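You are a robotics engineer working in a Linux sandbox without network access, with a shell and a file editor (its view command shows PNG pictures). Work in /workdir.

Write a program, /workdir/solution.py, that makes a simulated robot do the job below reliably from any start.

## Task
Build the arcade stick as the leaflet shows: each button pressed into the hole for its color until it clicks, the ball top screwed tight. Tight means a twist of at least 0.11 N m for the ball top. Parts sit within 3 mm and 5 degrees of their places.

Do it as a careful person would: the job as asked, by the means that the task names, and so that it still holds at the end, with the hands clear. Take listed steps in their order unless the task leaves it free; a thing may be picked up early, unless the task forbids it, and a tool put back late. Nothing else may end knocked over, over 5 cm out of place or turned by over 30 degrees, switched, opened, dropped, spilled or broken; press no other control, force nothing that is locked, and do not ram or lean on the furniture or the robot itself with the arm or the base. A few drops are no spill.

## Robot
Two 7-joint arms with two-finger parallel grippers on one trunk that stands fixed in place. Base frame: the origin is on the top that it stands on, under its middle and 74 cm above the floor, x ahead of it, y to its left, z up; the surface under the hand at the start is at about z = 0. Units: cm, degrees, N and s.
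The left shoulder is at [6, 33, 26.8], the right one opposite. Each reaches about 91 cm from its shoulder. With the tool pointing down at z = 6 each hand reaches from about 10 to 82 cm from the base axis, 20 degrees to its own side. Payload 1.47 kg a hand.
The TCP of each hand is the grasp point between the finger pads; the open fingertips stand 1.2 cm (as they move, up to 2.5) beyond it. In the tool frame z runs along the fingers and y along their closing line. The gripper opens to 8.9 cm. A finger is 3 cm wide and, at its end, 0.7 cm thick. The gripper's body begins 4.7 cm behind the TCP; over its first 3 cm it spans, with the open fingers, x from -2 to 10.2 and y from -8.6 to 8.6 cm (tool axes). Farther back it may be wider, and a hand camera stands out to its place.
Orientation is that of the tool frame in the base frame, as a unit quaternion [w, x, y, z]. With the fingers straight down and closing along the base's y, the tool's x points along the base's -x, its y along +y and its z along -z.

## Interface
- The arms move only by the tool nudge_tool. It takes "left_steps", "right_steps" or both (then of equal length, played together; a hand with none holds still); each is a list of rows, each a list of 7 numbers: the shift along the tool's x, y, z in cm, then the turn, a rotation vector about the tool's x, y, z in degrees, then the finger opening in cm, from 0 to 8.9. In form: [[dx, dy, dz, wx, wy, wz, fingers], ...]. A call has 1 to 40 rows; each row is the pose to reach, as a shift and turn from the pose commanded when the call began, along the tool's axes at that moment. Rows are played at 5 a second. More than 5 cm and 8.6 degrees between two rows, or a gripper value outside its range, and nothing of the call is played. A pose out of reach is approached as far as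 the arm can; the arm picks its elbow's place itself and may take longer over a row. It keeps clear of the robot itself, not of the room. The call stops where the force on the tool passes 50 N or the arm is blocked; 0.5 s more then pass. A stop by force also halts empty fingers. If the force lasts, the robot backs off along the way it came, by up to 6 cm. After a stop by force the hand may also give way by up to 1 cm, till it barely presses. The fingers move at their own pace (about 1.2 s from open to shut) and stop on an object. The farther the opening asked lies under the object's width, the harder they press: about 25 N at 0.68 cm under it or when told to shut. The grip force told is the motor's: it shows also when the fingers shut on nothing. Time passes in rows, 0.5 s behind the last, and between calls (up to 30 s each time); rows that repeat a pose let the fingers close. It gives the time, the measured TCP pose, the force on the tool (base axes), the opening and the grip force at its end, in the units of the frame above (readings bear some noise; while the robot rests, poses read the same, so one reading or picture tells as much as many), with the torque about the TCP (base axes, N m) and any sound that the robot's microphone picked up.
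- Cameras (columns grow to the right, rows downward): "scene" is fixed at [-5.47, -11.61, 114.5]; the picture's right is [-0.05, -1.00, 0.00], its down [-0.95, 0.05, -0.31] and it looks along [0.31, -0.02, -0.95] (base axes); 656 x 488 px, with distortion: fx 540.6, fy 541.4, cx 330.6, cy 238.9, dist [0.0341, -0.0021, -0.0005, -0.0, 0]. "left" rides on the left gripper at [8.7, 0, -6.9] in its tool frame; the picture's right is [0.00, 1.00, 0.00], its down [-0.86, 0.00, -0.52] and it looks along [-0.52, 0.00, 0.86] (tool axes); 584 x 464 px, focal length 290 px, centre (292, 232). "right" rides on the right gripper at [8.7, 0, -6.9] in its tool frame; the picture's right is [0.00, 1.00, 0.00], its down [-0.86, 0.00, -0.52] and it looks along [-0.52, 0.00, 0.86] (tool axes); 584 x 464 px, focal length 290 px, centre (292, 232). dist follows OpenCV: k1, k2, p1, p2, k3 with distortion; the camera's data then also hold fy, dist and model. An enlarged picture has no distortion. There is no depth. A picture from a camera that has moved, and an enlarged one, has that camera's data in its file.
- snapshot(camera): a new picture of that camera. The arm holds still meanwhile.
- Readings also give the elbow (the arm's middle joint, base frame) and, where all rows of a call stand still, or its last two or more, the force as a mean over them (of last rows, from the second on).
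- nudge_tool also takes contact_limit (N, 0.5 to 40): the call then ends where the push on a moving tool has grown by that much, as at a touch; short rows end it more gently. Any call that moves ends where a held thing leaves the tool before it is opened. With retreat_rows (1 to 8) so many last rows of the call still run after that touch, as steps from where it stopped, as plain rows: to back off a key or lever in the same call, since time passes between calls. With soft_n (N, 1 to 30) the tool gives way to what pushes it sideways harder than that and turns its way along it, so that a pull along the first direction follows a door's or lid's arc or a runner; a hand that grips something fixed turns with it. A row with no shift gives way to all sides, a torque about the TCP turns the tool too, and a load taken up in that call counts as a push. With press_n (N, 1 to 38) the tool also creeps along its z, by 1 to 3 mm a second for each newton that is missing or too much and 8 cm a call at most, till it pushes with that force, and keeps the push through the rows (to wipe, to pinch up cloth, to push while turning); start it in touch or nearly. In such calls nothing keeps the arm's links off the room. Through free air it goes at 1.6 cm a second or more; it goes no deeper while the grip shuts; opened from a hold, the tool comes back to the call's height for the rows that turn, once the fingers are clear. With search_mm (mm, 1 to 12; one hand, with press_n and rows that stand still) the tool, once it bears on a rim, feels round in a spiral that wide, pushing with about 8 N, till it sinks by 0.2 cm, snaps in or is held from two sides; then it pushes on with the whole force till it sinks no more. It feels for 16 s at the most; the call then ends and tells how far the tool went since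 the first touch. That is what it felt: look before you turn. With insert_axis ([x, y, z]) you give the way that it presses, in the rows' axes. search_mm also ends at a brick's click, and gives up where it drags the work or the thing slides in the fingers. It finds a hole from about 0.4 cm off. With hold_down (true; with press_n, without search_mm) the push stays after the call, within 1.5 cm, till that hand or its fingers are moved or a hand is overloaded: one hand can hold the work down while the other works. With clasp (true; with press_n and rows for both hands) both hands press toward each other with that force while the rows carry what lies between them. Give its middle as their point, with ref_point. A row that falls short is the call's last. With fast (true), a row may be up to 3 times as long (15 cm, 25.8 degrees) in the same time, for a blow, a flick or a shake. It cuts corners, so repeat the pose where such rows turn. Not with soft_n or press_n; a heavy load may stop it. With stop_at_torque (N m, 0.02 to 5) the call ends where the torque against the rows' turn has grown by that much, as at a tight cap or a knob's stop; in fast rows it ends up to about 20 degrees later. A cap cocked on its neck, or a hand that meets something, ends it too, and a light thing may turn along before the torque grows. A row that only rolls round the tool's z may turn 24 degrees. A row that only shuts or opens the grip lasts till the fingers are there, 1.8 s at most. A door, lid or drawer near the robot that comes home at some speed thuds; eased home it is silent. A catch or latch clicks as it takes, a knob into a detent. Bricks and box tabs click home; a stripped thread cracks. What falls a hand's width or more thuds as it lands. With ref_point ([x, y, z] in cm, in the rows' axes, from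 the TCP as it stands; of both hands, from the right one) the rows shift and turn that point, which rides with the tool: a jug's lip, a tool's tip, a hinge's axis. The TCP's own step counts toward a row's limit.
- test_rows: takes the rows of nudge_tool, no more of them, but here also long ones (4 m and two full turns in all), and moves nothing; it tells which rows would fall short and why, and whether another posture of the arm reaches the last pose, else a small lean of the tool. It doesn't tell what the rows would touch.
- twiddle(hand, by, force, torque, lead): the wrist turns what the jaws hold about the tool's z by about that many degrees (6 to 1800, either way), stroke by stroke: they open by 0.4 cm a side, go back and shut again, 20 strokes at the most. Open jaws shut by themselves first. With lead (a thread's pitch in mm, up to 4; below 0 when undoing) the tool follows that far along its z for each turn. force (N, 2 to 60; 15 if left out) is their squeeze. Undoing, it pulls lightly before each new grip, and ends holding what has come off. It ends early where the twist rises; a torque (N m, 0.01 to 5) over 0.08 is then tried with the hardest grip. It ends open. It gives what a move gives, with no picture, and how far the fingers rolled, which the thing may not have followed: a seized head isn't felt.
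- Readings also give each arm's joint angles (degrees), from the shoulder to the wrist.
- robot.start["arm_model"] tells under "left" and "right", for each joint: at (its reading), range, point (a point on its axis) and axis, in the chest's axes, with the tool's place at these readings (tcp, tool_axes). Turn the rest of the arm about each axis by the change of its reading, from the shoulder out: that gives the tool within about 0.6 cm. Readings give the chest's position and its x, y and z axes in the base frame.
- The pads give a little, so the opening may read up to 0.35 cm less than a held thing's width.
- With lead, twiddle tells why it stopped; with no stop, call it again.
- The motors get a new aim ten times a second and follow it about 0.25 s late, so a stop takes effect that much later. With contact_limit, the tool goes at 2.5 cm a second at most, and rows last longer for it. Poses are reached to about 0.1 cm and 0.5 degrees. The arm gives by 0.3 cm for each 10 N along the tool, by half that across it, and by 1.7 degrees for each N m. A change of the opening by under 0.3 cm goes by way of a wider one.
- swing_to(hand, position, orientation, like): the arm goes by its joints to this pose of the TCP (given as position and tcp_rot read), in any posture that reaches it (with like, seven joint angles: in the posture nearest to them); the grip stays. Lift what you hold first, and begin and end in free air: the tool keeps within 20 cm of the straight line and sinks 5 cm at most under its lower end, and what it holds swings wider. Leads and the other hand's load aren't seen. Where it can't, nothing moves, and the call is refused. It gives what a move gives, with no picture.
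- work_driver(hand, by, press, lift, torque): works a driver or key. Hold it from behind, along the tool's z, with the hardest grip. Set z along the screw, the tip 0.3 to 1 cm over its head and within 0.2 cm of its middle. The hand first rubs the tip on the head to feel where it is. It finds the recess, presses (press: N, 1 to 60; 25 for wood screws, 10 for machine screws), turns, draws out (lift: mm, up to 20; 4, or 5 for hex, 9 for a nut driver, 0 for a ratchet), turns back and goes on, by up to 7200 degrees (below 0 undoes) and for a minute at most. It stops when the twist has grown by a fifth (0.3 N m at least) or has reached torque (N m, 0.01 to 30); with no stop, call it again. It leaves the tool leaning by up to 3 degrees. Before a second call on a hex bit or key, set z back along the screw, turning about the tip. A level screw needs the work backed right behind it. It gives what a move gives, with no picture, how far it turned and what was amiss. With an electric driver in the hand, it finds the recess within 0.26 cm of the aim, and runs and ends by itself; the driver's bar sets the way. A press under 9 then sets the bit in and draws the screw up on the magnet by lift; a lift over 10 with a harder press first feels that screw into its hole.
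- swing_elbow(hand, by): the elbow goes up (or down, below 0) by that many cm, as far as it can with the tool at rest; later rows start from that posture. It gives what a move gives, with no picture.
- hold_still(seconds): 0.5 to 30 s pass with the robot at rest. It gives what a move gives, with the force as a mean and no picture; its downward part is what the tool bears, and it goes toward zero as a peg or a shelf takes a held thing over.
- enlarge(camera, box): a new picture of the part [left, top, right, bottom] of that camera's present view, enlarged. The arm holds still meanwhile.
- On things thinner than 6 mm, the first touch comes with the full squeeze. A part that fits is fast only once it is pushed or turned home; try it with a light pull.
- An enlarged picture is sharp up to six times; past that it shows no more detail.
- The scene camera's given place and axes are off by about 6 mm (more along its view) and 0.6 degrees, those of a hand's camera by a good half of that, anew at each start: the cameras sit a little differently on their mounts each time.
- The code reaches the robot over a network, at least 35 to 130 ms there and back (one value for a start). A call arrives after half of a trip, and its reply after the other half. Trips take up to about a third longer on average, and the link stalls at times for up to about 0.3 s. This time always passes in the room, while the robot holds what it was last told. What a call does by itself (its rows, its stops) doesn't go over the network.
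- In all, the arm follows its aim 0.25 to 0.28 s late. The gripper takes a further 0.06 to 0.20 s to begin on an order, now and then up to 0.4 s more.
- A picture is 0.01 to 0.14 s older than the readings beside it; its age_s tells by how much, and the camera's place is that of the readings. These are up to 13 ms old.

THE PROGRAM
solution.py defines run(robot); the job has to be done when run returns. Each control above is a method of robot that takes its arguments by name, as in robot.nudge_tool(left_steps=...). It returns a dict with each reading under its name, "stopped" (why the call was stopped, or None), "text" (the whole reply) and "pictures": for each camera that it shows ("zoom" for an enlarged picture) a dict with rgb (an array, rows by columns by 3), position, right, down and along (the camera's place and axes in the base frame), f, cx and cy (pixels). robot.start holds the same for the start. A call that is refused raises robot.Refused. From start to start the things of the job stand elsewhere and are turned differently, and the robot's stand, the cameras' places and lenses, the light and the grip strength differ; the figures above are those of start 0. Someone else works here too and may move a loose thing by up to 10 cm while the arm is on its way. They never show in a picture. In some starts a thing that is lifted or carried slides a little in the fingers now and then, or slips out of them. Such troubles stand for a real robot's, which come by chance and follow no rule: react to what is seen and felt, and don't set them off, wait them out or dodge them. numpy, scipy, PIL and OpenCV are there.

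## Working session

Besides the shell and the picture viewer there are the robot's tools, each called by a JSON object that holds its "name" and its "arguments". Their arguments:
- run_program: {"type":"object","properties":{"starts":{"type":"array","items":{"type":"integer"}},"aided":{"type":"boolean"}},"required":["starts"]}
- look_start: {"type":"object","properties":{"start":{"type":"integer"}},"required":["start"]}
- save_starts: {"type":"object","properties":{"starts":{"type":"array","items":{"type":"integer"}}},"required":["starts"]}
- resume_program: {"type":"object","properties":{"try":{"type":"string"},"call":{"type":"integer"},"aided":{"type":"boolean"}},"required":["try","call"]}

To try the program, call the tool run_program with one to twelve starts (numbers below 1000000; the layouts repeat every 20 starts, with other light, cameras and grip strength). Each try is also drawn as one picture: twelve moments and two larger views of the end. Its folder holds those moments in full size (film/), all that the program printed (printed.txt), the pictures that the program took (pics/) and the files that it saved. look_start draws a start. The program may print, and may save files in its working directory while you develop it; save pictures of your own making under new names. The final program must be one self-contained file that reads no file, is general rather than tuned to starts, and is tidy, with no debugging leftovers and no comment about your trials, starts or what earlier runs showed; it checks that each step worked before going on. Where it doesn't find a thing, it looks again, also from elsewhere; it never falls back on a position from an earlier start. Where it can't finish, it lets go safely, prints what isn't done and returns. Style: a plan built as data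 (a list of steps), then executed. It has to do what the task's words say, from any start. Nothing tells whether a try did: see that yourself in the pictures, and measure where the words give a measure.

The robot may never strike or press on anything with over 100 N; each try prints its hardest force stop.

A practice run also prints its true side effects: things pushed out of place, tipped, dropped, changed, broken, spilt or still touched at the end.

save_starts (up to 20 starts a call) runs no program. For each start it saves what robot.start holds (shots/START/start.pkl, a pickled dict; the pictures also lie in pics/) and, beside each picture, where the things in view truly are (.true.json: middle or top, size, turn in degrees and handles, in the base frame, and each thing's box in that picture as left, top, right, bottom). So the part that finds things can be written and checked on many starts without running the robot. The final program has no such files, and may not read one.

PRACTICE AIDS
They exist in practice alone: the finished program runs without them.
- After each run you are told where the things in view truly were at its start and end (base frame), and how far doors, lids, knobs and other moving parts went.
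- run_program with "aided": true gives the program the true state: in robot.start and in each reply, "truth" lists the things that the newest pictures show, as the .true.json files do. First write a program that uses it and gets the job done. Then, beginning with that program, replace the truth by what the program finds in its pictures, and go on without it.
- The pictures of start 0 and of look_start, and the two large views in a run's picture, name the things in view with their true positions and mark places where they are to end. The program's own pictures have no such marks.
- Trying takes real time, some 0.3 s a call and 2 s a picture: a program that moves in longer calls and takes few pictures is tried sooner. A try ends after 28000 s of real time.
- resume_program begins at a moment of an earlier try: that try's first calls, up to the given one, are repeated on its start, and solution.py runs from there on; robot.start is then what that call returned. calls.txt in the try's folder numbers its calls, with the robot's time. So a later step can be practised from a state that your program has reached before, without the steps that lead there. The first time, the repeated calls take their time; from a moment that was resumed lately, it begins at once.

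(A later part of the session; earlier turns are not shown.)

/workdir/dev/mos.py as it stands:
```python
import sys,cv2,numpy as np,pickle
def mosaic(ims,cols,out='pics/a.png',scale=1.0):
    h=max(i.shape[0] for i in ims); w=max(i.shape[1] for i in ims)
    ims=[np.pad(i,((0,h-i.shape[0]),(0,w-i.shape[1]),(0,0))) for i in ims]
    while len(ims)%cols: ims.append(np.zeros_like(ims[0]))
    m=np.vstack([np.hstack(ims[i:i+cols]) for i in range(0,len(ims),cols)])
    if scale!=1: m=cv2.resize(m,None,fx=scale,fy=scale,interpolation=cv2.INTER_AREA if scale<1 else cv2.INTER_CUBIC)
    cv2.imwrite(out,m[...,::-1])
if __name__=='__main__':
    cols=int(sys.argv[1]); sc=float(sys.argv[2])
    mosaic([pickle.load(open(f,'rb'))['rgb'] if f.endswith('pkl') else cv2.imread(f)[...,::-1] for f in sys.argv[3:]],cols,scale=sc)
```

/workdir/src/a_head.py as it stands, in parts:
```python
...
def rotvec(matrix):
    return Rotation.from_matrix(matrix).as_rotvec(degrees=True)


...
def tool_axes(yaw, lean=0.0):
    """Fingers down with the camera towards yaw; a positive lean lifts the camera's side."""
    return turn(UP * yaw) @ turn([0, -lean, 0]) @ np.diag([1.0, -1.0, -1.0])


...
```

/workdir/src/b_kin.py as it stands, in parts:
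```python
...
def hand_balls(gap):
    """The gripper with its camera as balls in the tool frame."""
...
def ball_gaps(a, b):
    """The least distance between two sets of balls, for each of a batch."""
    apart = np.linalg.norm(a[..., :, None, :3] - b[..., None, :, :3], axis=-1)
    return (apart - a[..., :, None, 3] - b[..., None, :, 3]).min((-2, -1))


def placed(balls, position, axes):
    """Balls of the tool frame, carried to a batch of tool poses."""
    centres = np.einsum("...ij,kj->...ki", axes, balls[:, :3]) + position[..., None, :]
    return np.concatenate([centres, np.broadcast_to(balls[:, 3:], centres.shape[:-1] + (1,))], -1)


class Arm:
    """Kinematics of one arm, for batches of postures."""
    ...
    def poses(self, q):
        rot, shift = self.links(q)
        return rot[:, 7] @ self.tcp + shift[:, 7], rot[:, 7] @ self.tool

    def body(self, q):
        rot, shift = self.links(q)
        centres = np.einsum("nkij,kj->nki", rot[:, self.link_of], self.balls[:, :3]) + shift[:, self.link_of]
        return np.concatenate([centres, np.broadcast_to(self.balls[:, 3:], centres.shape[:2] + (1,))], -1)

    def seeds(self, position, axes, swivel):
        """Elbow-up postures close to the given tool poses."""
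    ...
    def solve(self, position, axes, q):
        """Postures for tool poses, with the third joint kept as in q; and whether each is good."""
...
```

{"name": "run_program", "arguments": {"starts": [12], "aided": true}}

```text
start 12: the program ran to its end; ended at 52 s after 166 calls; force stops 0; side effects: none; picture: runs/006_start12/film.png
truly, at the start (base frame, cm): arcade stick case middle [31.5, 0.0, 4.7], turned -90.0 degrees; dust washer middle [31.5, 21.5, 1.9], turned -90.0 degrees; shaft cover middle [19.9, 21.3, 0.7], turned -87.0 degrees; ball top middle [16.9, 33.1, 1.7], turned 47.0 degrees; big teal button middle [33.1, -46.3, 1.4], turned -109.0 degrees; big orange button middle [40.3, -43.3, 1.4], turned -141.0 degrees; big yellow button middle [15.6, -4.8, 1.4], turned -82.0 degrees; big purple button middle [39.0, -23.5, 2.3], turned 117.0 degrees; big yellow button middle [25.3, -45.6, 1.4], turned -95.0 degrees; big purple button middle [51.8, -27.2, 1.4], turned -164.0 degrees; big teal button middle [37.7, -32.0, 2.3], turned -20.0 degrees; big orange button middle [47.1, -39.5, 1.4], turned -40.0 degrees; small white button middle [15.7, 6.3, 1.4], turned -70.0 degrees; small red button middle [46.5, 32.1, 1.4], turned -39.0 degrees; small green button middle [14.5, 22.3, 1.4], turned -9.0 degrees; small white button middle [23.3, 45.2, 1.4], turned 148.0 degrees
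truly, at the end (base frame, cm): arcade stick case middle [31.5, 0.0, 4.7], turned -90.0 degrees; dust washer middle [31.5, 21.5, 1.9], turned -90.0 degrees; shaft cover middle [19.9, 21.3, 0.7], turned -87.0 degrees; big teal button middle [33.1, -46.3, 1.4], turned -109.0 degrees; big orange button middle [40.3, -43.3, 1.4], turned -141.0 degrees; big yellow button middle [15.6, -4.8, 1.4], turned -82.0 degrees; big purple button middle [39.0, -23.5, 2.3], turned 117.0 degrees; big yellow button middle [25.3, -45.6, 1.4], turned -95.0 degrees; big purple button middle [51.8, -27.2, 1.4], turned -164.0 degrees; big teal button middle [37.7, -32.0, 2.3], turned -20.0 degrees; big orange button middle [47.1, -39.5, 1.4], turned -40.0 degrees; small white button middle [15.7, 6.3, 1.4], turned -70.0 degrees; small red button middle [46.5, 32.1, 1.4], turned -39.0 degrees; small green button middle [14.5, 22.3, 1.4], turned -9.0 degrees; small white button middle [23.3, 45.2, 1.4], turned 148.0 degrees; big button board middle [31.5, -28.0, 0.5], turned -90.0 degrees
6   0.   65.6  54.7] dev [-0.1  0.3  0.1 -0.2  0.1  0.1  0. ] [0.1 0.1 0. ] [ 0.2  0.2 -0.2] None
line right [30, -50, 10] T 1.3 real 2.0 q [-35.3 -22.1   0.  162.1   0.   40.   54.7] dev [ 0.  -0.3 -0.1  0.1 -0.   0.2 -0.1] [-1.1  0.2  0.3] [ 0.2  0.  -0.1] None
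line right [30, -50, 22] T 1.4 real 1.4 q [-35.3 -35.2   0.  149.6   0.   65.6  54.7] dev [ 0.3 -1.1  0.2  1.1 -0.2 -0.4  0.1] [-2.2  3.4 -2.2] [-0.4 -0.1  0.4] None
line right [31, -15, 20] T 2.4 real 2.5 q [ 35.8 -30.7   0.  150.    0.   60.7 125.8] dev [-48.3 -11.3  41.5  -1.8  28.4   7.6 -26.1] [ 3.2 -4.1  3.1] [-0.1 -0.2 -0.1] None
line right [31, -15, 14] T 1.1 real 1.9 q [ 35.8 -24.9   0.  156.4   0.   48.5 125.8] dev [-48.5 -11.1  48.1  -1.6  32.2   7.3 -25.9] [ 0.  -1.4 -0.8] [ 0.1  0.2 -0.1] None
swing right [31, -15, 20] dq 48.0 T 1.7 real 1.8 q [ 35.8 -30.7   0.  150.    0.   60.7 125.8] dev [-1.8  0.   1.7 -0.1  1.   0.1 -1. ] [-0.1  0.2  0.1] [-0.1  0.1  0.2] None
swing right [31, -15, 20] dq 179.0 T 4.3 real 3.6 q [ 35.8 -30.7   0.  150.    0.   60.7 -54.2] dev [-0.2 -0.1  0.2  0.1 -0.  -0.1  0. ] [ 0.1  0.1 -0.2] [-0.  -0.2  0. ] None
line right [31, -15, 14] T 1.1 real 1.8 q [ 35.8 -24.9   0.  156.4   0.   48.5 -54.2] dev [-0.3 -0.7  0.3  0.4  0.1  0.2  0. ] [-1.3 -1.6  1.1] [-0.  -0.2 -0.1] None
line right [31, -15, 20] T 1.2 real 1.0 q [ 35.8 -30.7   0.  150.    0.   60.7 -54.2] dev [-0.2  0.9  0.3 -0.3  0.5 -0.4  0. ] [ 0.9  3.2 -2.1] [ 0.1  0.2 -0.2] None
swing right [25, -55, 20] dq 85.0 T 2.4 real 2.0 q [ -49.2  -34.9    0.   152.7    0.    62.1 -139.2] dev [ 2.9 -0.1 -2.7  0.1 -1.7  0.1  1.5] [-0.6  0.1  0.3] [ 0.2 -0.   0. ] None
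line right [25, -55, 10] T 1.3 real 1.0 q [ -49.2  -22.9    0.   162.7    0.    40.2 -139.2] dev [ 4.3 -0.4 -4.4 -0.  -2.8  0.4  2.3] [0.1 1.4 1. ] [0.  0.2 0. ] None
line right [25, -55, 20] T 1.4 real 1.9 q [ -49.2  -34.9    0.   152.7    0.    62.1 -139.2] dev [ 3.2 -0.1 -2.8  0.3 -1.9 -0.4  1.8] [ 0.3  0.3 -1. ] [-0.2 -0.1  0. ] None
swing right [25, -55, 20] dq 113.0 T 2.9 real 1.8 q [-76.9 -38.5  25.  152.2  16.9  64.5 -24.3] dev [-2.4 -0.7  2.2 -0.1  1.5  0.4 -1.3] [0.4 0.2 0. ] [-0.2  0.1  0.1] None
line right [25, -55, 10] T 1.4 real 0.9 q [-49.2 -22.9   0.  162.7   0.   40.2  -9.2] dev [-30.7  -3.9  33.6  -1.   21.6   3.  -16.3] [ 0.1 -0.2  1.4] [ 0.2 -0.1  0.2] None
line right [25, -55, 20] T 1.4 real 1.7 q [-49.2 -34.9   0.  152.7   0.   62.1  -9.2] dev [-30.5  -3.5  27.5  -1.4  18.6   3.  -16.1] [ 3.3 -1.8  1.3] [ 0.2 -0.2 -0.4] None
```

```bash
cd /workdir; R=$(ls -d runs/*start12 | tail -1); cat $R/printed.txt; python3 -c "
import pickle,re
o=pickle.load(open('$R/feas.pkl','rb'))
for r,y,l,c,q,t in sorted(o,key=lambda x:x[3])[::2]: print('%.1f %4.0f %3.0f c%.1f J4 %.0f J7 %.0f'%(r,y,l,c,q[3],q[6]),re.sub(r'right hand would fall short: |the arm would | degrees| about the base axes|reaches the last pose','',t)[:110])
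"
```

```text
swing left [30, 55, 30] dq 181.0 T 4.3 real 3.5 q [-42.5 -30.1   0.  133.   -0.   77.1  47.5] dev [ 0.1  0.1 -0.1 -0.   0.   0.   0. ] [ 0.  -0.1 -0.4] [-0.1  0.1  0. ] None
swing right [30, -50, 22] dq 196.0 T 4.6 real 3.9 q [-35.3 -35.2   0.  149.6   0.   65.6  54.7] dev [-0.1  0.3  0.1 -0.2  0.1  0.1  0. ] [0.1 0.1 0. ] [ 0.2  0.2 -0.2] None
line right [30, -50, 10] T 1.3 real 2.0 q [-35.3 -22.1   0.  162.1   0.   40.   54.7] dev [ 0.  -0.3 -0.1  0.1 -0.   0.2 -0.1] [-1.1  0.2  0.3] [ 0.2  0.  -0.1] None
line right [30, -50, 22] T 1.4 real 1.4 q [-35.3 -35.2   0.  149.6   0.   65.6  54.7] dev [ 0.3 -1.1  0.2  1.1 -0.2 -0.4  0.1] [-2.2  3.4 -2.2] [-0.4 -0.1  0.4] None
line right [31, -15, 20] T 2.4 real 2.5 q [ 35.8 -30.7   0.  150.    0.   60.7 125.8] dev [-48.3 -11.3  41.5  -1.8  28.4   7.6 -26.1] [ 3.2 -4.1  3.1] [-0.1 -0.2 -0.1] None
line right [31, -15, 14] T 1.1 real 1.9 q [ 35.8 -24.9   0.  156.4   0.   48.5 125.8] dev [-48.5 -11.1  48.1  -1.6  32.2   7.3 -25.9] [ 0.  -1.4 -0.8] [ 0.1  0.2 -0.1] None
swing right [31, -15, 20] dq 48.0 T 1.7 real 1.8 q [ 35.8 -30.7   0.  150.    0.   60.7 125.8] dev [-1.8  0.   1.7 -0.1  1.   0.1 -1. ] [-0.1  0.2  0.1] [-0.1  0.1  0.2] None
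swing right [31, -15, 20] dq 179.0 T 4.3 real 3.6 q [ 35.8 -30.7   0.  150.    0.   60.7 -54.2] dev [-0.2 -0.1  0.2  0.1 -0.  -0.1  0. ] [ 0.1  0.1 -0.2] [-0.  -0.2  0. ] None
line right [31, -15, 14] T 1.1 real 1.8 q [ 35.8 -24.9   0.  156.4   0.   48.5 -54.2] dev [-0.3 -0.7  0.3  0.4  0.1  0.2  0. ] [-1.3 -1.6  1.1] [-0.  -0.2 -0.1] None
line right [31, -15, 20] T 1.2 real 1.0 q [ 35.8 -30.7   0.  150.    0.   60.7 -54.2] dev [-0.2  0.9  0.3 -0.3  0.5 -0.4  0. ] [ 0.9  3.2 -2.1] [ 0.1  0.2 -0.2] None
swing right [25, -55, 20] dq 85.0 T 2.4 real 2.0 q [ -49.2  -34.9    0.   152.7    0.    62.1 -139.2] dev [ 2.9 -0.1 -2.7  0.1 -1.7  0.1  1.5] [-0.6  0.1  0.3] [ 0.2 -0.   0. ] None
line right [25, -55, 10] T 1.3 real 1.0 q [ -49.2  -22.9    0.   162.7    0.    40.2 -139.2] dev [ 4.3 -0.4 -4.4 -0.  -2.8  0.4  2.3] [0.1 1.4 1. ] [0.  0.2 0. ] None
line right [25, -55, 20] T 1.4 real 1.9 q [ -49.2  -34.9    0.   152.7    0.    62.1 -139.2] dev [ 3.2 -0.1 -2.8  0.3 -1.9 -0.4  1.8] [ 0.3  0.3 -1. ] [-0.2 -0.1  0. ] None
swing right [25, -55, 20] dq 113.0 T 2.9 real 1.8 q [-76.9 -38.5  25.  152.2  16.9  64.5 -24.3] dev [-2.4 -0.7  2.2 -0.1  1.5  0.4 -1.3] [0.4 0.2 0. ] [-0.2  0.1  0.1] None
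line right [25, -55, 10] T 1.4 real 0.9 q [-49.2 -22.9   0.  162.7   0.   40.2  -9.2] dev [-30.7  -3.9  33.6  -1.   21.6   3.  -16.3] [ 0.1 -0.2  1.4] [ 0.2 -0.1  0.2] None
line right [25, -55, 20] T 1.4 real 1.7 q [-49.2 -34.9   0.  152.7   0.   62.1  -9.2] dev [-30.5  -3.5  27.5  -1.4  18.6   3.  -16.1] [ 3.3 -1.8  1.3] [ 0.2 -0.2 -0.4] None
9.0   87  48 c-1.0 J4 178 J7 -171 row 1, 2 (row 1: meet the robot's body; short by 0.7 cm and 2.0; no clear posture  from here)
10.9   76  52 c-0.7 J4 177 J7 -172 row 2 (row 2: meet the robot's body; short by 6.9 cm and 0.0; no clear posture  from here)
9.9   85  51 c-0.5 J4 176 J7 -172 row 2 (row 2: meet the robot's body; short by 7.3 cm and 0.0; no clear posture  from here)
9.2   92  49 c-0.4 J4 176 J7 -172 row 2 (row 2: meet the robot's body; short by 7.4 cm and 0.0; no clear posture  from here)
8.6  116  42 c-0.0 J4 175 J7 -171 row 2 (row 2: meet the robot's body; short by 5.6 cm and 0.0; no clear posture  from here)
9.0  120  40 c0.3 J4 176 J7 -170 row 2 (row 2: meet the robot's body; short by 5.2 cm and 0.0; no clear posture  from here)
10.1  147  31 c0.4 J4 177 J7 -171 row 2 (row 2: meet the robot's body; short by 4.0 cm and 0.0; no clear posture  from here; it does with the to
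10.1 -145  30 c0.5 J4 178 J7 171 row 2 (row 2: meet the robot's body; short by 5.0 cm and 0.0; no clear posture  from here)
13.8   72  49 c0.9 J4 178 J7 -167 row 2 (row 2: meet the robot's body; short by 5.5 cm and 0.0; no clear posture  from here; it does with the to
13.9   71  50 c1.0 J4 178 J7 -168 row 2 (row 2: meet the robot's body; short by 5.6 cm and 0.0; no clear posture  from here; it does with the to
10.0 -102  46 c1.1 J4 174 J7 170 row 2 (row 2: meet the robot's body; short by 7.8 cm and 1.0; no clear posture  from here)
11.7  153  27 c1.2 J4 176 J7 -171 row 2 (row 2: meet the robot's body; short by 2.4 cm and 0.0; no clear posture  from here; it does with the to
11.1  -95  44 c1.3 J4 176 J7 167 row 2 (row 2: meet the robot's body; short by 7.5 cm and 0.0; no clear posture  from here)
10.1 -106  43 c1.4 J4 175 J7 169 row 2 (row 2: meet the robot's body; short by 7.2 cm and 0.0; no clear posture  from here)
9.0   31 -35 c1.4 J4 176 J7 -7 row 2 (row 2: meet the robot's body; short by 6.0 cm and 0.0; no clear posture  from here)
10.1  119  39 c1.5 J4 175 J7 -169 row 2 (row 2: meet the robot's body; short by 3.5 cm and 0.0; no clear posture  from here)
13.8   78  52 c1.6 J4 174 J7 -170 row 2 (row 2: meet the robot's body; short by 2.6 cm and 0.0; no clear posture  from here; it does with the to
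10.4  -61 -35 c1.8 J4 178 J7 14 row 2 (row 2: meet the robot's body; short by 3.3 cm and 0.0; no clear posture  from here)
9.9   41 -34 c1.9 J4 176 J7 -9 row 2 (row 2: meet the robot's body; short by 5.3 cm and 0.0; no clear posture  from here)
10.6 -117  37 c1.9 J4 176 J7 167 row 2 (row 2: meet the robot's body; short by 4.9 cm and 0.0; no clear posture  from here)
10.7 -106  46 c2.0 J4 172 J7 171 row 2 (row 2: meet the robot's body; short by 5.7 cm and 0.0; no clear posture  from here)
10.7 -115  39 c2.0 J4 175 J7 168 row 2 (row 2: meet the robot's body; short by 3.9 cm and 0.0; no clear posture  from here)
10.8  108  44 c2.1 J4 173 J7 -170 row 2 (row 2: meet the robot's body; short by 2.9 cm and 0.0; no clear posture  from here)
10.8  110  48 c2.1 J4 170 J7 -172 row 2 (row 2: meet the robot's body; short by 2.6 cm and 0.0; no clear posture  from here)
10.8 -122  41 c2.2 J4 172 J7 170 row 2 (row 2: meet the robot's body; short by 4.0 cm and 0.0; no clear posture  from here)
11.7   99  46 c2.2 J4 173 J7 -169 row 2 (row 2: meet the robot's body; short by 1.4 cm and 0.0; no clear posture  from here)
12.7  152  28 c2.2 J4 174 J7 -171 every row is in reach
11.0 -118  38 c2.3 J4 175 J7 168 row 2 (row 2: meet the robot's body; short by 4.0 cm and 0.0; no clear posture  from here)
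12.6  -93  41 c2.4 J4 177 J7 164 row 2 (row 2: meet the robot's body; short by 3.7 cm and 0.0; no clear posture  from here; it does with the to
11.1  109  47 c2.4 J4 170 J7 -171 row 2 (row 2: meet the robot's body; short by 2.0 cm and 0.0; no clear posture  from here)
11.0   57 -35 c2.4 J4 176 J7 -13 row 2 (row 2: meet the robot's body; short by 3.4 cm and 0.0; no clear posture  from here)
13.9 -157  22 c2.4 J4 176 J7 170 every row is in reach
13.9  -85  44 c2.5 J4 176 J7 164 row 2 (row 2: meet the robot's body; short by 4.9 cm and 0.0; no clear posture  from here; it does with the to
12.7  150  30 c2.6 J4 173 J7 -171 every row is in reach
11.2  123  37 c2.6 J4 174 J7 -168 every row is in reach
13.0  -91  47 c2.6 J4 173 J7 168 row 2 (row 2: meet the robot's body; short by 3.4 cm and 0.0; no clear posture  from here; it does with the to
13.7 -153  24 c2.6 J4 176 J7 169 every row is in reach
12.5  -96  45 c2.7 J4 173 J7 167 row 2 (row 2: meet the robot's body; short by 4.0 cm and 0.0; no clear posture  from here; it does with the to
10.1  -28 -32 c2.7 J4 175 J7 7 every row is in reach
11.0  133  41 c2.7 J4 169 J7 -172 row 2 (row 2: meet the robot's body; short by 1.0 cm and 0.0; no clear posture  from here; it does with the to
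11.0 -133  39 c2.8 J4 171 J7 171 row 2 (row 2: meet the robot's body; short by 3.1 cm and 0.0; no clear posture  from here)
11.4 -122  44 c2.8 J4 169 J7 171 row 2 (row 2: meet the robot's body; short by 2.0 cm and 0.0; no clear posture  from here)
12.6   98  40 c2.8 J4 176 J7 -164 every row is in reach
14.0  -89  40 c2.9 J4 177 J7 161 row 2 (row 2: meet the robot's body; short by 3.7 cm and 0.0; no clear posture  from here; it does with the to
13.4 -146  25 c3.0 J4 176 J7 167 every row is in reach
11.4 -129  37 c3.0 J4 172 J7 169 row 2 (row 2: meet the robot's body; short by 2.0 cm and 0.0; no clear posture  from here)
13.1  -96  42 c3.0 J4 175 J7 165 row 2 (row 2: meet the robot's body; short by 2.6 cm and 0.0; no clear posture  from here; it does with the to
12.8  -97  46 c3.1 J4 172 J7 168 row 2 (row 2: meet the robot's body; short by 3.0 cm and 0.0; no clear posture  from here; it does with the to
11.9 -112  46 c3.1 J4 169 J7 171 row 2 (row 2: meet the robot's body; short by 0.8 cm and 0.0; no clear posture  from here; it does with the to
11.9 -116  39 c3.2 J4 173 J7 168 row 2 (row 2: meet the robot's body; short by 0.9 cm and 0.0; no clear posture  from here; it does with the to
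11.8  128  31 c3.2 J4 177 J7 -165 every row is in reach
12.0  -66 -33 c3.2 J4 178 J7 18 every row is in reach
10.3   21 -30 c3.2 J4 177 J7 -6 row 2 (row 2: meet the robot's body; short by 2.8 cm and 0.0; no clear posture  from here; it does with the to
9.4    5 -30 c3.3 J4 178 J7 -1 row 2 (row 2: meet the robot's body; short by 2.9 cm and 0.0; no clear posture  from here)
11.8  127  30 c3.3 J4 177 J7 -165 every row is in reach
12.0  122  33 c3.3 J4 176 J7 -165 every row is in reach
13.2   98  43 c3.3 J4 174 J7 -166 every row is in reach
13.6 -150  29 c3.4 J4 172 J7 171 every row is in reach
12.1  118  39 c3.4 J4 173 J7 -167 every row is in reach
11.7  -44 -31 c3.4 J4 175 J7 12 every row is in reach
12.1  118  39 c3.4 J4 172 J7 -168 every row is in reach
10.5  -20 -28 c3.5 J4 177 J7 6 every row is in reach
13.8 -149  28 c3.5 J4 172 J7 170 every row is in reach
12.3  131  31 c3.5 J4 175 J7 -166 every row is in reach
10.8   22 -28 c3.6 J4 177 J7 -7 row 2 (row 2: meet the robot's body; short by 1.9 cm and 0.0; another posture of the arm )
12.3  107  49 c3.6 J4 167 J7 -171 every row is in reach
12.3  116  40 c3.6 J4 172 J7 -168 every row is in reach
12.7 -138  33 c3.6 J4 172 J7 169 every row is in reach
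12.3 -119  44 c3.6 J4 168 J7 170 every row is in reach
11.8  -43 -34 c3.6 J4 173 J7 10 every row is in reach
12.3  124  40 c3.7 J4 170 J7 -169 every row is in reach
12.4  124  29 c3.8 J4 178 J7 -163 every row is in reach
12.6 -108  47 c3.8 J4 168 J7 170 row 2 (row 2: meet the robot's body; short by 0.6 cm and 0.0; no clear posture  from here; it does with the to
11.4  -26 -31 c3.9 J4 174 J7 7 every row is in reach
10.3   -8 -32 c4.0 J4 174 J7 2 every row is in reach
```

```bash
cd /workdir; cat > dev/feas.py <<'E'
import pickle,sys
exec(open('src/a_head.py').read()+open('src/b_kin.py').read())
o=pickle.load(open('runs/006_start12/feas.pkl','rb'))
d=pickle.load(open('shots/12/start.pkl','rb')); A=Arm(d,'right')
q=np.array([x[4] for x in o]); ok=np.array(['every' in x[5] or 'another' in x[5] for x in o])
hb=hand_balls(5.0); body=A.body(q); g=placed(hb,*A.poses(q))
G={'fing':g[:,(hb[:,3]<.8)],'knuck':g[:,hb[:,3]==1.6],'body':g[:,hb[:,3]==3.3],'cam':g[:,(hb[:,3]==1.9)|(hb[:,3]==1.0)],'fl':g[:,hb[:,3]==4.4],'l6':body[:,A.link_of==6],'l5':body[:,A.link_of==5]}
F={}
for n,b in G.items():
    for k in (0,1,2):
        c=ball_gaps(b,body[:,A.link_of==k]); F[n,k]=c
        print(n,k,'ok min %.1f'%c[ok].min(),'bad below that',(c[~ok]<c[ok].min()).sum(),'of',(~ok).sum())
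expl=np.any([c<c[ok].min() for c in F.values()],0)
for i in np.where(~ok&~expl)[0]: print(np.round(o[i][:4],1),{k:round(float(c[i]),1) for k,c in F.items() if c[i]<5})
E
python3 dev/feas.py
```

```text
fing 0 ok min 1.8 bad below that 28 of 88
fing 1 ok min 10.2 bad below that 53 of 88
fing 2 ok min 16.7 bad below that 14 of 88
knuck 0 ok min 2.6 bad below that 39 of 88
knuck 1 ok min 6.9 bad below that 24 of 88
knuck 2 ok min 14.4 bad below that 29 of 88
body 0 ok min 4.5 bad below that 36 of 88
body 1 ok min 7.0 bad below that 37 of 88
body 2 ok min 12.3 bad below that 11 of 88
cam 0 ok min 2.2 bad below that 10 of 88
cam 1 ok min 3.1 bad below that 14 of 88
cam 2 ok min 7.1 bad below that 22 of 88
fl 0 ok min 7.7 bad below that 35 of 88
fl 1 ok min 7.6 bad below that 26 of 88
fl 2 ok min 11.4 bad below that 12 of 88
l6 0 ok min 9.9 bad below that 30 of 88
l6 1 ok min 5.5 bad below that 3 of 88
l6 2 ok min 7.4 bad below that 3 of 88
l5 0 ok min 9.9 bad below that 9 of 88
l5 1 ok min 4.6 bad below that 4 of 88
l5 2 ok min 5.7 bad below that 4 of 88
[ 10.3  21.3 -29.7   3.2] {('fing', 0): 2.7, ('knuck', 0): 4.9}
[ 11.   47.9 -34.3   2.7] {('fing', 0): 2.4, ('knuck', 0): 3.8}
[  11.4 -129.1   37.4    3. ] {('fing', 0): 2.8, ('knuck', 0): 4.1, ('cam', 0): 3.3, ('cam', 1): 3.9}
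[  12.6 -108.    47.4    3.8] {('fing', 0): 3.8, ('knuck', 0): 4.0}
[  11.  -133.4   38.7    2.8] {('fing', 0): 2.5, ('knuck', 0): 4.2, ('cam', 0): 2.8, ('cam', 1): 3.5}
[  11.9 -116.1   39.2    3.2] {('fing', 0): 3.2, ('knuck', 0): 3.6, ('cam', 0): 4.4, ('cam', 1): 4.9}
[ 12.4 -96.6  47.9   2.8] {('fing', 0): 3.7, ('knuck', 0): 2.8, ('body', 0): 4.7}
[ 11.  132.9  41.2   2.7] {('fing', 0): 2.4, ('knuck', 0): 4.2, ('cam', 0): 3.1, ('cam', 1): 3.7}
[  11.4 -121.9   43.7    2.8] {('fing', 0): 2.8, ('knuck', 0): 3.8, ('cam', 0): 4.0, ('cam', 1): 4.5}
[ 12.5 -96.3  44.9   2.7] {('fing', 0): 3.8, ('knuck', 0): 2.7, ('body', 0): 4.5}
[  12.1 -103.    48.9    3.1] {('fing', 0): 3.4, ('knuck', 0): 3.1}
[  11.8 -103.5   49.5    3. ] {('fing', 0): 3.1, ('knuck', 0): 3.0}
[  12.7 -106.4   35.6    3.5] {('fing', 0): 4.0, ('knuck', 0): 3.5}
[  11.3 -130.8   32.7    2.7] {('fing', 0): 2.8, ('knuck', 0): 4.0, ('cam', 0): 2.7, ('cam', 1): 3.5}
[ 12.8 -97.2  45.8   3.1] {('fing', 0): 4.1, ('knuck', 0): 3.1, ('body', 0): 4.9}
[ 13.7 -90.4  46.2   3.1] {('knuck', 0): 3.1}
[ 13.1 -95.8  41.6   3. ] {('fing', 0): 4.4, ('knuck', 0): 3.0, ('body', 0): 4.8}
[  9.4   5.1 -29.9   3.3] {('fing', 0): 2.6}
[  9.3  -3.5 -34.6   3.3] {('fing', 0): 2.5}
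[  11.9 -112.4   46.2    3.1] {('fing', 0): 3.1, ('knuck', 0): 3.6, ('cam', 0): 4.9}
```

```bash
cd /workdir; cat > dev/feas2.py <<'E'
import pickle,sys
exec(open('src/a_head.py').read()+open('src/b_kin.py').read())
o=pickle.load(open('runs/006_start12/feas.pkl','rb'))
d=pickle.load(open('shots/12/start.pkl','rb')); A=Arm(d,'right')
q=np.array([x[4] for x in o]); ok=np.array(['every' in x[5] or 'another' in x[5] for x in o])
def best(c):
    ts=np.sort(c); e=[((c>=t)!=ok).sum() for t in ts]; k=np.argmin(e); return e[k],round(ts[k],1)
for gap in (5,7,8.9):
  hb=hand_balls(gap); g=placed(hb,*A.poses(q))
  r=np.hypot(g[...,0]-6,g[...,1]+33)
  for R0 in (4.7,5.5,6.3,7,8):
    for H in (1.5,3,5,8,12,16):
        cone=np.hypot(np.maximum(r-R0,0),np.maximum(g[...,2]-H,0))
        c=(np.minimum(r-4.7,cone)-g[...,3]).min(1)
        print(best(c),end=' ')
    print(gap,R0)
E
python3 dev/feas2.py | sed 's/np.int64//g; s/np.float64//g'
```

```text
((25), (3.1)) ((25), (3.1)) ((25), (3.1)) ((25), (3.1)) ((25), (3.1)) ((25), (3.1)) 5 4.7
((31), (2.3)) ((27), (2.1)) ((25), (2.4)) ((19), (2.3)) ((23), (2.1)) ((25), (2.3)) 5 5.5
((31), (1.6)) ((29), (1.3)) ((24), (1.5)) ((17), (1.5)) ((22), (1.2)) ((25), (1.5)) 5 6.3
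((33), (1.1)) ((33), (0.6)) ((27), (0.8)) ((19), (0.8)) ((20), (0.6)) ((25), (0.8)) 5 7
((33), (0.4)) ((35), (-0.4)) ((32), (-0.4)) ((19), (-0.2)) ((19), (-0.2)) ((25), (-0.2)) 5 8
((21), (2.2)) ((21), (2.2)) ((21), (2.2)) ((21), (2.2)) ((21), (2.2)) ((21), (2.2)) 7 4.7
((23), (2.2)) ((27), (1.8)) ((23), (1.6)) ((18), (1.7)) ((18), (1.7)) ((21), (1.4)) 7 5.5
((27), (1.5)) ((31), (0.7)) ((26), (0.9)) ((20), (0.9)) ((18), (0.9)) ((21), (0.6)) 7 6.3
((27), (0.9)) ((32), (0.3)) ((26), (0.3)) ((20), (0.2)) ((18), (0.2)) ((21), (-0.1)) 7 7
((28), (0.3)) ((37), (-0.4)) ((27), (-0.6)) ((17), (-0.7)) ((17), (-0.7)) ((22), (-0.7)) 7 8
((15), (1.9)) ((15), (1.9)) ((15), (1.9)) ((15), (1.9)) ((15), (1.9)) ((15), (1.9)) 8.9 4.7
((15), (1.9)) ((21), (1.4)) ((22), (1.2)) ((17), (1.2)) ((16), (1.1)) ((15), (1.1)) 8.9 5.5
((22), (1.7)) ((25), (0.6)) ((25), (0.4)) ((18), (0.4)) ((17), (0.4)) ((15), (0.3)) 8.9 6.3
((26), (1.3)) ((26), (0.1)) ((27), (-0.2)) ((19), (-0.4)) ((19), (-0.4)) ((15), (-0.4)) 8.9 7
((27), (0.7)) ((29), (-0.3)) ((31), (-0.5)) ((29), (-0.5)) ((29), (-0.5)) ((32), (-1.1)) 8.9 8
```

```bash
cd /workdir; cat > dev/exp.py <<'E'

import pickle,time
np.set_printoptions(precision=2,suppress=True,linewidth=200)
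def quat(R):
    q=Rotation.from_matrix(R).as_quat(); return [float(q[3]),*map(float,q[:3])]
def proj(pic,P):
    d=np.asarray(P,float)-pic['position']; z=d@pic['along']
    return np.stack([pic['cx']+pic['f']*(d@pic['right'])/z,pic['cy']+pic['f']*(d@pic['down'])/z],-1)
class H:
    def __init__(s,robot,side):
        s.r=robot; s.h=side; s.A=Arm(robot.start,side); s.last=robot.start; s.g=s.last[side+'_finger_gap']; s.sync()
    def meas(s):
        q=s.last[s.h+'_tcp_rot']; return np.array(s.last[s.h+'_position']),Rotation.from_quat([*q[1:],q[0]]).as_matrix()
    def sync(s): s.p,s.R=s.meas()
    def show(s,tag):
        L=s.last;h=s.h
        print(tag,L['time'],L[h+'_position'],'F',L.get(h+'_mean force',L[h+'_contact_force']),'M',L[h+'_moment'],'g',L[h+'_finger_gap'],L[h+'_gripper_force'],L['stopped'] or '',{k:v for k,v in L.items() if k not in s.r.start and 'allow' not in k and 'mean' not in k} or '')
    def swing(s,p,R):
        p=np.array(p,float); q,ok=s.A.solve(p[None],R[None],s.A.seeds(p[None],R[None],0))
        s.last=s.r.swing_to(hand=s.h,position=p.tolist(),orientation=quat(R),like=q[0].tolist()); s.p,s.R=p,R
    def line(s,p=None,R=None,g=None,step=4.5,hold=1,tag=None,**kw):
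        p=s.p if p is None else np.array(p,float); R=s.R if R is None else R
        if g is not None: s.g=g
        d=s.R.T@(p-s.p); w=rotvec(s.R.T@R); n=int(max(1,np.ceil(np.linalg.norm(d)/step),np.ceil(np.linalg.norm(w)/8)))
        rows=[[*map(float,d*k/n),*map(float,w*k/n),float(s.g)] for k in range(1,n+1)]
        s.last=s.r.nudge_tool(**{s.h+'_steps':rows+rows[-1:]*hold},**kw); s.p,s.R=p,R
        if s.last['stopped'] or 'press_n' in kw: s.p=s.meas()[0]
        if tag: s.show(tag)
    def truth(s,name,near=None,cam=None):
        r=s.r.snapshot(camera=cam or s.h); s.pic=r['pictures'][cam or s.h]
        T=[t for t in r['truth'] if name in t['name']]
        if near is not None: T.sort(key=lambda t:np.linalg.norm(np.array(t['centre'][:2])-near[:2]))
        if T: print('   truth',T[0]['name'],T[0]['centre'],T[0]['tilt'],T[0]['yaw']); return np.array(T[0]['centre'])
    def zoom(s,P,half,name):
        u,v=proj(s.pic,P); k=half*584/464
        z=s.r.enlarge(camera=s.h,box=[int(u-k),int(v-half),int(u+k),int(v+half)])['pictures']['zoom']; pickle.dump(z,open(name+'.pkl','wb'))
HOLES=np.array([[u,v] for row in ([6.7]*4,[.4,1.7,1.7,1.1],[-3.8,-2.5,-2.5,-3.1]) for u,v in zip(row,[.6,-3.3,-7.2,-11.1])])
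E
cat src/a_head.py src/b_kin.py dev/exp.py > solution.py; cat >> solution.py <<'E'
def run(robot):
    L,R=H(robot,'left'),H(robot,'right')
    L.line(L.p+[0,0,5]); L.swing([20,62,30],tool_axes(70))
    C=np.array([31.5,-10])
    R.line(R.p+[-8,0,0])
    Ro=tool_axes(-90)
    R.swing([29,-10+3.5,14],Ro); R.line(g=0.0)
    R.line([29,-6.5,9]); R.line([29,-6.5,7],step=.1,contact_limit=3,tag='touch case'); R.line(tag='rest',hold=3)
    R.line([29,-6.5,14],g=5)
    T=[t for t in robot.start['truth'] if t['name'].startswith('big') and 'board' not in t['name'] and np.hypot(t['centre'][0]-6,t['centre'][1]+33)>20]
    for i,(t,off) in enumerate(zip(T,[0,.12,.25,.12])):
        c=np.array(t['centre']); hole=C+HOLES[4+i]
        R.line(g=5); R.swing([*c[:2],14],Ro)
        c=R.truth(t['name'],c); z0=c[2]-1.4
        R.line([*c[:2],z0+1.5+2.44],hold=2,tag='at part')
        R.line(g=2.9,hold=2,tag='grip')
        R.line([*c[:2],14],tag='lift')
        R.swing([*hole,14],Ro)
        R.line([hole[0]+(off if i<3 else 0),hole[1]+(off if i==3 else 0),5.6+3.94+.5],hold=2,tag='hover')
        R.truth(t['name'],hole); R.zoom(R.p+[0,0,-3],70,f'held{i}')
        R.line(R.p-[0,0,1.3],step=.1,contact_limit=5,hold=0,tag='insert')
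        R.truth(t['name'],hole)
        if R.last['stopped']:
            R.line(press_n=8,search_mm=4,hold=1,tag='search'); R.truth(t['name'],hole)
        R.line(g=4.2,tag='open',hold=2)
        R.line([*hole,12]); R.line(g=0.3)
        c=R.truth(t['name'],hole); R.zoom(c,60,f'sit{i}')
        R.line([*hole,c[2]+1.4+2.45+.3])
        if i%2==0:
            for k in range(8):
                R.line(R.p-[0,0,.25],hold=2,tag='push')
                if R.last['right_mean force'][2]>25: break
        else:
            R.line(R.p-[0,0,3],step=.15,contact_limit=25,hold=0,tag='push')
        R.line([*hole,14]); R.truth(t['name'],hole)
E
```

```text
(no output)
```

{"name": "run_program", "arguments": {"starts": [10], "aided": true}}

```text
start 10: the program ran to its end; ended at 137 s after 107 calls; force stops 0; side effects: none; picture: runs/007_start10/film.png
truly, at the start (base frame, cm): arcade stick case middle [31.5, -10.0, 4.7], turned -90.0 degrees; dust washer middle [31.5, 11.5, 1.9], turned -90.0 degrees; shaft cover middle [52.1, 18.8, 1.3], turned 72.0 degrees; ball top middle [45.4, 15.9, 1.7], turned 11.0 degrees; big teal button middle [11.2, -42.6, 1.4], turned -88.0 degrees; big orange button middle [21.1, -54.7, 1.4], turned 138.0 degrees; big yellow button middle [40.4, -51.9, 1.4], turned -150.0 degrees; big purple button middle [15.7, -28.5, 1.4], turned -115.0 degrees; big yellow button middle [57.3, -40.1, 1.4], turned -35.0 degrees; big purple button middle [37.3, -42.9, 2.3], turned 47.0 degrees; big teal button middle [24.6, -44.0, 2.3], turned -158.0 degrees; big orange button middle [17.2, -19.7, 1.4], turned -122.0 degrees; small white button middle [24.1, 31.2, 1.4], turned -53.0 degrees; small red button middle [17.8,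 23.4, 1.4], turned -132.0 degrees; small green button middle [10.4, 5.9, 1.4], turned 31.0 degrees; small white button middle [16.1, -10.6, 1.4], turned -10.0 degrees
truly, at the end (base frame, cm): arcade stick case middle [31.5, -10.0, 4.7], turned -90.0 degrees; dust washer middle [31.5, 11.5, 1.9], turned -90.0 degrees; shaft cover middle [52.1, 18.8, 1.3], turned 72.0 degrees; ball top middle [45.4, 15.9, 1.7], turned 11.0 degrees; big orange button middle [31.9, -9.4, 5.0], turned 147.0 degrees; big yellow button middle [33.2, -13.3, 5.0], turned -146.0 degrees; big purple button middle [15.7, -28.5, 1.4], turned -115.0 degrees; big yellow button middle [33.2, -17.2, 5.0], turned -34.0 degrees; big purple button middle [32.6, -21.1, 5.0], turned 48.0 degrees; big orange button middle [17.2, -19.7, 1.4], turned -122.0 degrees; small white button middle [24.1, 31.2, 1.4], turned -53.0 degrees; small red button middle [17.8, 23.4, 1.4], turned -132.0 degrees; small green button middle [10.4, 5.9, 1.4], turned 31.0 degrees; small white button middle [16.1, -10.6, 1.4], turned -10.0 degrees; big button board middle [31.5, -38.0, 0.5], turned -90.0 degrees; leaflet middle [61.0, -14.0, 13.3], turned -86.0 degrees
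s again, or is held from two sides; the commanded pose is now the measured one {'the right tool went since the first touch': [-0.36, 0.07, -0.67], 'stopped in row 2 (right hand)': 'it sank and bears again, or is held from two sides; the commanded pose is now the measured one'}
   truth big yellow button [33.3, -17.3, 6.8] 14 -33.0
open 98.2 [33.18, -17.2, 9.12] F [-0.06, 0.0, 0.28] M [0.03, 0.01, 0.01] g 4.18 0.1  
   truth big yellow button [33.0, -17.1, 6.2] 22 -30.0
push 103.2 [33.33, -17.22, 10.15] F [0.79, -0.22, 1.1] M [0.02, -0.02, 0.0] g 0.21 0.0  
push 104.4 [33.32, -17.22, 9.88] F [-0.11, 0.16, -0.13] M [0.0, 0.0, 0.02] g 0.21 0.0  
push 105.6 [33.35, -17.22, 9.65] F [0.09, 0.0, 0.21] M [0.01, -0.02, 0.03] g 0.21 0.0  
push 106.8 [33.37, -17.34, 9.45] F [0.28, -0.32, -0.22] M [0.0, 0.01, -0.01] g 0.21 0.1  
push 108.0 [33.3, -17.35, 9.02] F [0.08, -0.33, 0.09] M [-0.02, 0.02, -0.05] g 0.21 0.0  
push 109.2 [33.32, -17.36, 8.86] F [-0.31, -0.02, 1.25] M [0.03, 0.0, -0.02] g 0.17 0.1  {'heard': 'snap'}
push 110.4 [33.41, -17.24, 8.82] F [-2.91, -2.85, 7.6] M [-0.04, 0.06, -0.01] g 0.0 3.0  
push 111.6 [33.41, -17.24, 8.82] F [-2.12, -1.1, 9.5] M [-0.05, 0.02, -0.02] g 0.0 3.0  
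   truth big yellow button [33.2, -17.2, 5.0] 0 -34.0
   truth big purple button [37.3, -42.9, 2.3] 0 47.0
at part 118.0 [37.37, -42.94, 5.0] F [0.8, -0.18, -0.42] M [-0.01, -0.01, 0.03] g 4.98 0.0  
grip 119.8 [37.37, -42.94, 5.0] F [0.04, 0.19, 0.02] M [-0.01, -0.01, -0.03] g 3.37 8.5  
lift 121.2 [37.27, -42.97, 14.1] F [-0.4, -0.5, -0.4] M [0.01, 0.01, 0.01] g 3.37 8.9  
hover 124.0 [32.48, -21.27, 10.09] F [0.06, -0.03, -0.76] M [-0.03, 0.02, -0.03] g 3.37 8.6  
   truth big purple button [32.5, -21.2, 7.4] 0 47.0
insert 127.6 [32.62, -21.03, 8.75] F [-0.7, -0.9, -0.6] M [-0.05, 0.0, -0.01] g 3.37 8.2  
   truth big purple button [32.6, -21.0, 6.1] 1 47.0
open 129.1 [32.61, -21.03, 8.75] F [-0.3, -0.06, 0.08] M [0.0, 0.02, 0.01] g 4.17 0.0  
   truth big purple button [32.6, -21.1, 5.1] 0 48.0
push 135.5 [32.7, -21.11, 8.82] F [1.0, 1.2, 1.2] M [0.01, 0.01, 0.01] g 0.01 17.0 stopped in row 10 (right hand): the force on the tool changed by as much as was asked; the commanded pose now lies on the row's line, as far along as the tool got {'heard': 'snap', 'stopped in row 10 (right hand)': "the force on the tool changed by as much as was asked; the commanded pose now lies on the row's line, as far along as the tool got"}
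   truth big purple button [32.6, -21.1, 5.0] 0 48.0
```

```bash
cd /workdir; R=$(ls -d runs/*start10 | tail -1); head -c 7500 $R/printed.txt; python3 dev/mos.py 4 0.7 $R/held*.pkl $R/sit*.pkl
```

```text
touch case 18.4 [29.08, -6.5, 8.03] F [0.2, -0.9, 0.0] M [0.03, 0.0, -0.01] g 0.0 16.7 stopped in row 12 (right hand): the force on the tool changed by as much as was asked; the commanded pose now lies on the row's line, as far along as the tool got {'stopped in row 12 (right hand)': "the force on the tool changed by as much as was asked; the commanded pose now lies on the row's line, as far along as the tool got"}
rest 19.9 [29.09, -6.49, 8.03] F [-0.03, -0.14, 0.53] M [-0.01, 0.0, -0.02] g 0.0 16.3  
   truth big orange button [21.1, -54.7, 1.4] 0 138.0
at part 26.5 [21.14, -54.83, 3.77] F [0.32, -0.49, -0.85] M [0.03, 0.0, 0.03] g 4.98 0.1  
grip 28.3 [21.13, -54.83, 3.78] F [-0.03, -0.01, 0.13] M [-0.02, -0.02, 0.01] g 3.33 8.3  
lift 29.7 [21.22, -54.67, 13.84] F [0.1, -0.4, 0.2] M [0.0, 0.0, 0.02] g 3.33 8.6  
hover 33.6 [31.85, -9.69, 9.96] F [0.26, 0.32, -0.42] M [-0.02, 0.0, 0.01] g 3.33 8.6  
   truth big orange button [31.9, -9.6, 7.6] 0 138.0
insert 37.2 [31.91, -9.46, 8.76] F [-0.4, -2.6, 0.2] M [-0.04, -0.03, -0.04] g 3.33 9.0  
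   truth big orange button [31.9, -9.3, 6.3] 1 138.0
open 38.7 [31.94, -9.32, 8.7] F [-0.3, -0.2, 0.26] M [0.02, 0.01, 0.0] g 4.22 0.0  
   truth big orange button [31.9, -9.4, 5.0] 0 147.0
push 43.9 [31.94, -9.3, 8.85] F [0.08, -0.33, 0.58] M [-0.02, -0.01, -0.02] g 0.23 0.0  
push 45.1 [31.95, -9.27, 8.8] F [-2.04, -0.92, 6.14] M [-0.07, 0.04, 0.0] g 0.01 15.9  
push 46.3 [31.96, -9.28, 8.78] F [-3.29, -0.94, 10.85] M [-0.05, 0.06, -0.03] g 0.01 16.1  
push 47.5 [31.99, -9.27, 8.76] F [-7.17, -3.31, 17.29] M [-0.12, 0.16, -0.04] g 0.01 15.9  
push 48.7 [31.99, -9.27, 8.76] F [-7.21, -4.31, 21.02] M [-0.14, 0.19, 0.0] g 0.01 16.0  
push 50.0 [31.99, -9.26, 8.75] F [-8.04, -7.61, 26.74] M [-0.23, 0.2, -0.03] g 0.01 16.8  
   truth big orange button [31.9, -9.4, 5.0] 0 147.0
   truth big yellow button [40.4, -51.9, 1.4] 0 -150.0
at part 58.4 [40.37, -51.84, 3.89] F [0.19, -0.13, -0.2] M [0.01, 0.02, -0.02] g 4.99 0.1  
grip 60.4 [40.45, -51.8, 3.92] F [-0.11, -0.01, 0.16] M [-0.01, 0.02, -0.01] g 3.32 8.4  
lift 61.8 [40.44, -52.04, 13.97] F [-0.2, -0.3, -0.2] M [0.05, -0.01, -0.02] g 3.32 8.1  
hover 65.0 [33.48, -13.27, 10.08] F [0.35, 0.06, -0.64] M [0.01, 0.03, -0.01] g 3.32 8.6  
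   truth big yellow button [33.5, -13.3, 7.6] 0 -149.0
insert 68.7 [33.27, -13.26, 8.74] F [-0.9, 0.1, 0.2] M [0.02, 0.03, 0.0] g 3.32 8.2  
   truth big yellow button [33.3, -13.3, 6.2] 0 -149.0
open 70.2 [33.27, -13.27, 8.73] F [0.0, 0.01, -0.2] M [0.04, 0.01, -0.03] g 4.24 0.1  
   truth big yellow button [33.2, -13.3, 5.0] 0 -146.0
push 77.2 [33.28, -13.28, 8.83] F [0.5, 0.6, 1.4] M [-0.05, -0.01, -0.03] g 0.15 0.1 stopped in row 11 (right hand): the force on the tool changed by as much as was asked; the commanded pose now lies on the row's line, as far along as the tool got {'stopped in row 11 (right hand)': "the force on the tool changed by as much as was asked; the commanded pose now lies on the row's line, as far along as the tool got"}
   truth big yellow button [33.2, -13.3, 5.0] 0 -146.0
   truth big yellow button [57.3, -40.1, 1.4] 0 -35.0
at part 83.7 [56.92, -40.02, 3.88] F [0.67, -0.19, -0.27] M [0.01, 0.0, -0.04] g 5.02 0.1  
grip 85.3 [56.92, -40.02, 3.89] F [0.23, -0.03, 0.14] M [0.0, 0.03, 0.0] g 3.29 8.3  
lift 86.7 [57.28, -40.25, 14.02] F [-0.5, -0.4, -0.3] M [-0.02, -0.02, -0.01] g 3.29 8.2  
hover 89.7 [33.45, -17.28, 10.12] F [0.2, 0.53, -0.38] M [-0.01, -0.01, -0.02] g 3.29 8.6  
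   truth big yellow button [33.4, -17.3, 7.3] 0 -34.0
insert 91.7 [33.56, -17.25, 9.85] F [-0.2, -0.2, 0.6] M [0.0, -0.03, 0.03] g 3.29 9.2 stopped in row 6 (right hand): the force on the tool changed by as much as was asked; the commanded pose now lies on the row's line, as far along as the tool got {'stopped in row 6 (right hand)': "the force on the tool changed by as much as was asked; the commanded pose now lies on the row's line, as far along as the tool got"}
   truth big yellow button [33.6, -17.3, 7.0] 0 -34.0
search 96.5 [33.16, -17.19, 9.12] F [-1.72, 0.43, 6.58] M [-0.04, -0.01, -0.01] g 3.29 7.5 stopped in row 2 (right hand): it sank and bears again, or is held from two sides; the commanded pose is now the measured one {'the right tool went since the first touch': [-0.36, 0.07, -0.67], 'stopped in row 2 (right hand)': 'it sank and bears again, or is held from two sides; the commanded pose is now the measured one'}
   truth big yellow button [33.3, -17.3, 6.8] 14 -33.0
open 98.2 [33.18, -17.2, 9.12] F [-0.06, 0.0, 0.28] M [0.03, 0.01, 0.01] g 4.18 0.1  
   truth big yellow button [33.0, -17.1, 6.2] 22 -30.0
push 103.2 [33.33, -17.22, 10.15] F [0.79, -0.22, 1.1] M [0.02, -0.02, 0.0] g 0.21 0.0  
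push 104.4 [33.32, -17.22, 9.88] F [-0.11, 0.16, -0.13] M [0.0, 0.0, 0.02] g 0.21 0.0  
push 105.6 [33.35, -17.22, 9.65] F [0.09, 0.0, 0.21] M [0.01, -0.02, 0.03] g 0.21 0.0  
push 106.8 [33.37, -17.34, 9.45] F [0.28, -0.32, -0.22] M [0.0, 0.01, -0.01] g 0.21 0.1  
push 108.0 [33.3, -17.35, 9.02] F [0.08, -0.33, 0.09] M [-0.02, 0.02, -0.05] g 0.21 0.0  
push 109.2 [33.32, -17.36, 8.86] F [-0.31, -0.02, 1.25] M [0.03, 0.0, -0.02] g 0.17 0.1  {'heard': 'snap'}
push 110.4 [33.41, -17.24, 8.82] F [-2.91, -2.85, 7.6] M [-0.04, 0.06, -0.01] g 0.0 3.0  
push 111.6 [33.41, -17.24, 8.82] F [-2.12, -1.1, 9.5] M [-0.05, 0.02, -0.02] g 0.0 3.0  
   truth big yellow button [33.2, -17.2, 5.0] 0 -34.0
   truth big purple button [37.3, -42.9, 2.3] 0 47.0
at part 118.0 [37.37, -42.94, 5.0] F [0.8, -0.18, -0.42] M [-0.01, -0.01, 0.03] g 4.98 0.0  
grip 119.8 [37.37, -42.94, 5.0] F [0.04, 0.19, 0.02] M [-0.01, -0.01, -0.03] g 3.37 8.5  
lift 121.2 [37.27, -42.97, 14.1] F [-0.4, -0.5, -0.4] M [0.01, 0.01, 0.01] g 3.37 8.9  
hover 124.0 [32.48, -21.27, 10.09] F [0.06, -0.03, -0.76] M [-0.03, 0.02, -0.03] g 3.37 8.6  
   truth big purple button [32.5, -21.2, 7.4] 0 47.0
insert 127.6 [32.62, -21.03, 8.75] F [-0.7, -0.9, -0.6] M [-0.05, 0.0, -0.01] g 3.37 8.2  
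   truth big purple button [32.6, -21.0, 6.1] 1 47.0
open 129.1 [32.61, -21.03, 8.75] F [-0.3, -0.06, 0.08] M [0.0, 0.02, 0.01] g 4.17 0.0  
   truth big purple button [32.6, -21.1, 5.1] 0 48.0
push 135.5 [32.7, -21.11, 8.82] F [1.0, 1.2, 1.2] M [0.01, 0.01, 0.01] g 0.01 17.0 stopped in row 10 (right hand): the force on the tool changed by as much as was asked; the commanded pose now lies on the row's line, as far along as the tool got {'heard': 'snap', 'stopped in row 10 (right hand)': "the force on the tool changed by as much as was asked; the commanded pose now lies on the row's line, as far along as the tool got"}
   truth big purple button [32.6, -21.1, 5.0] 0 48.0
```

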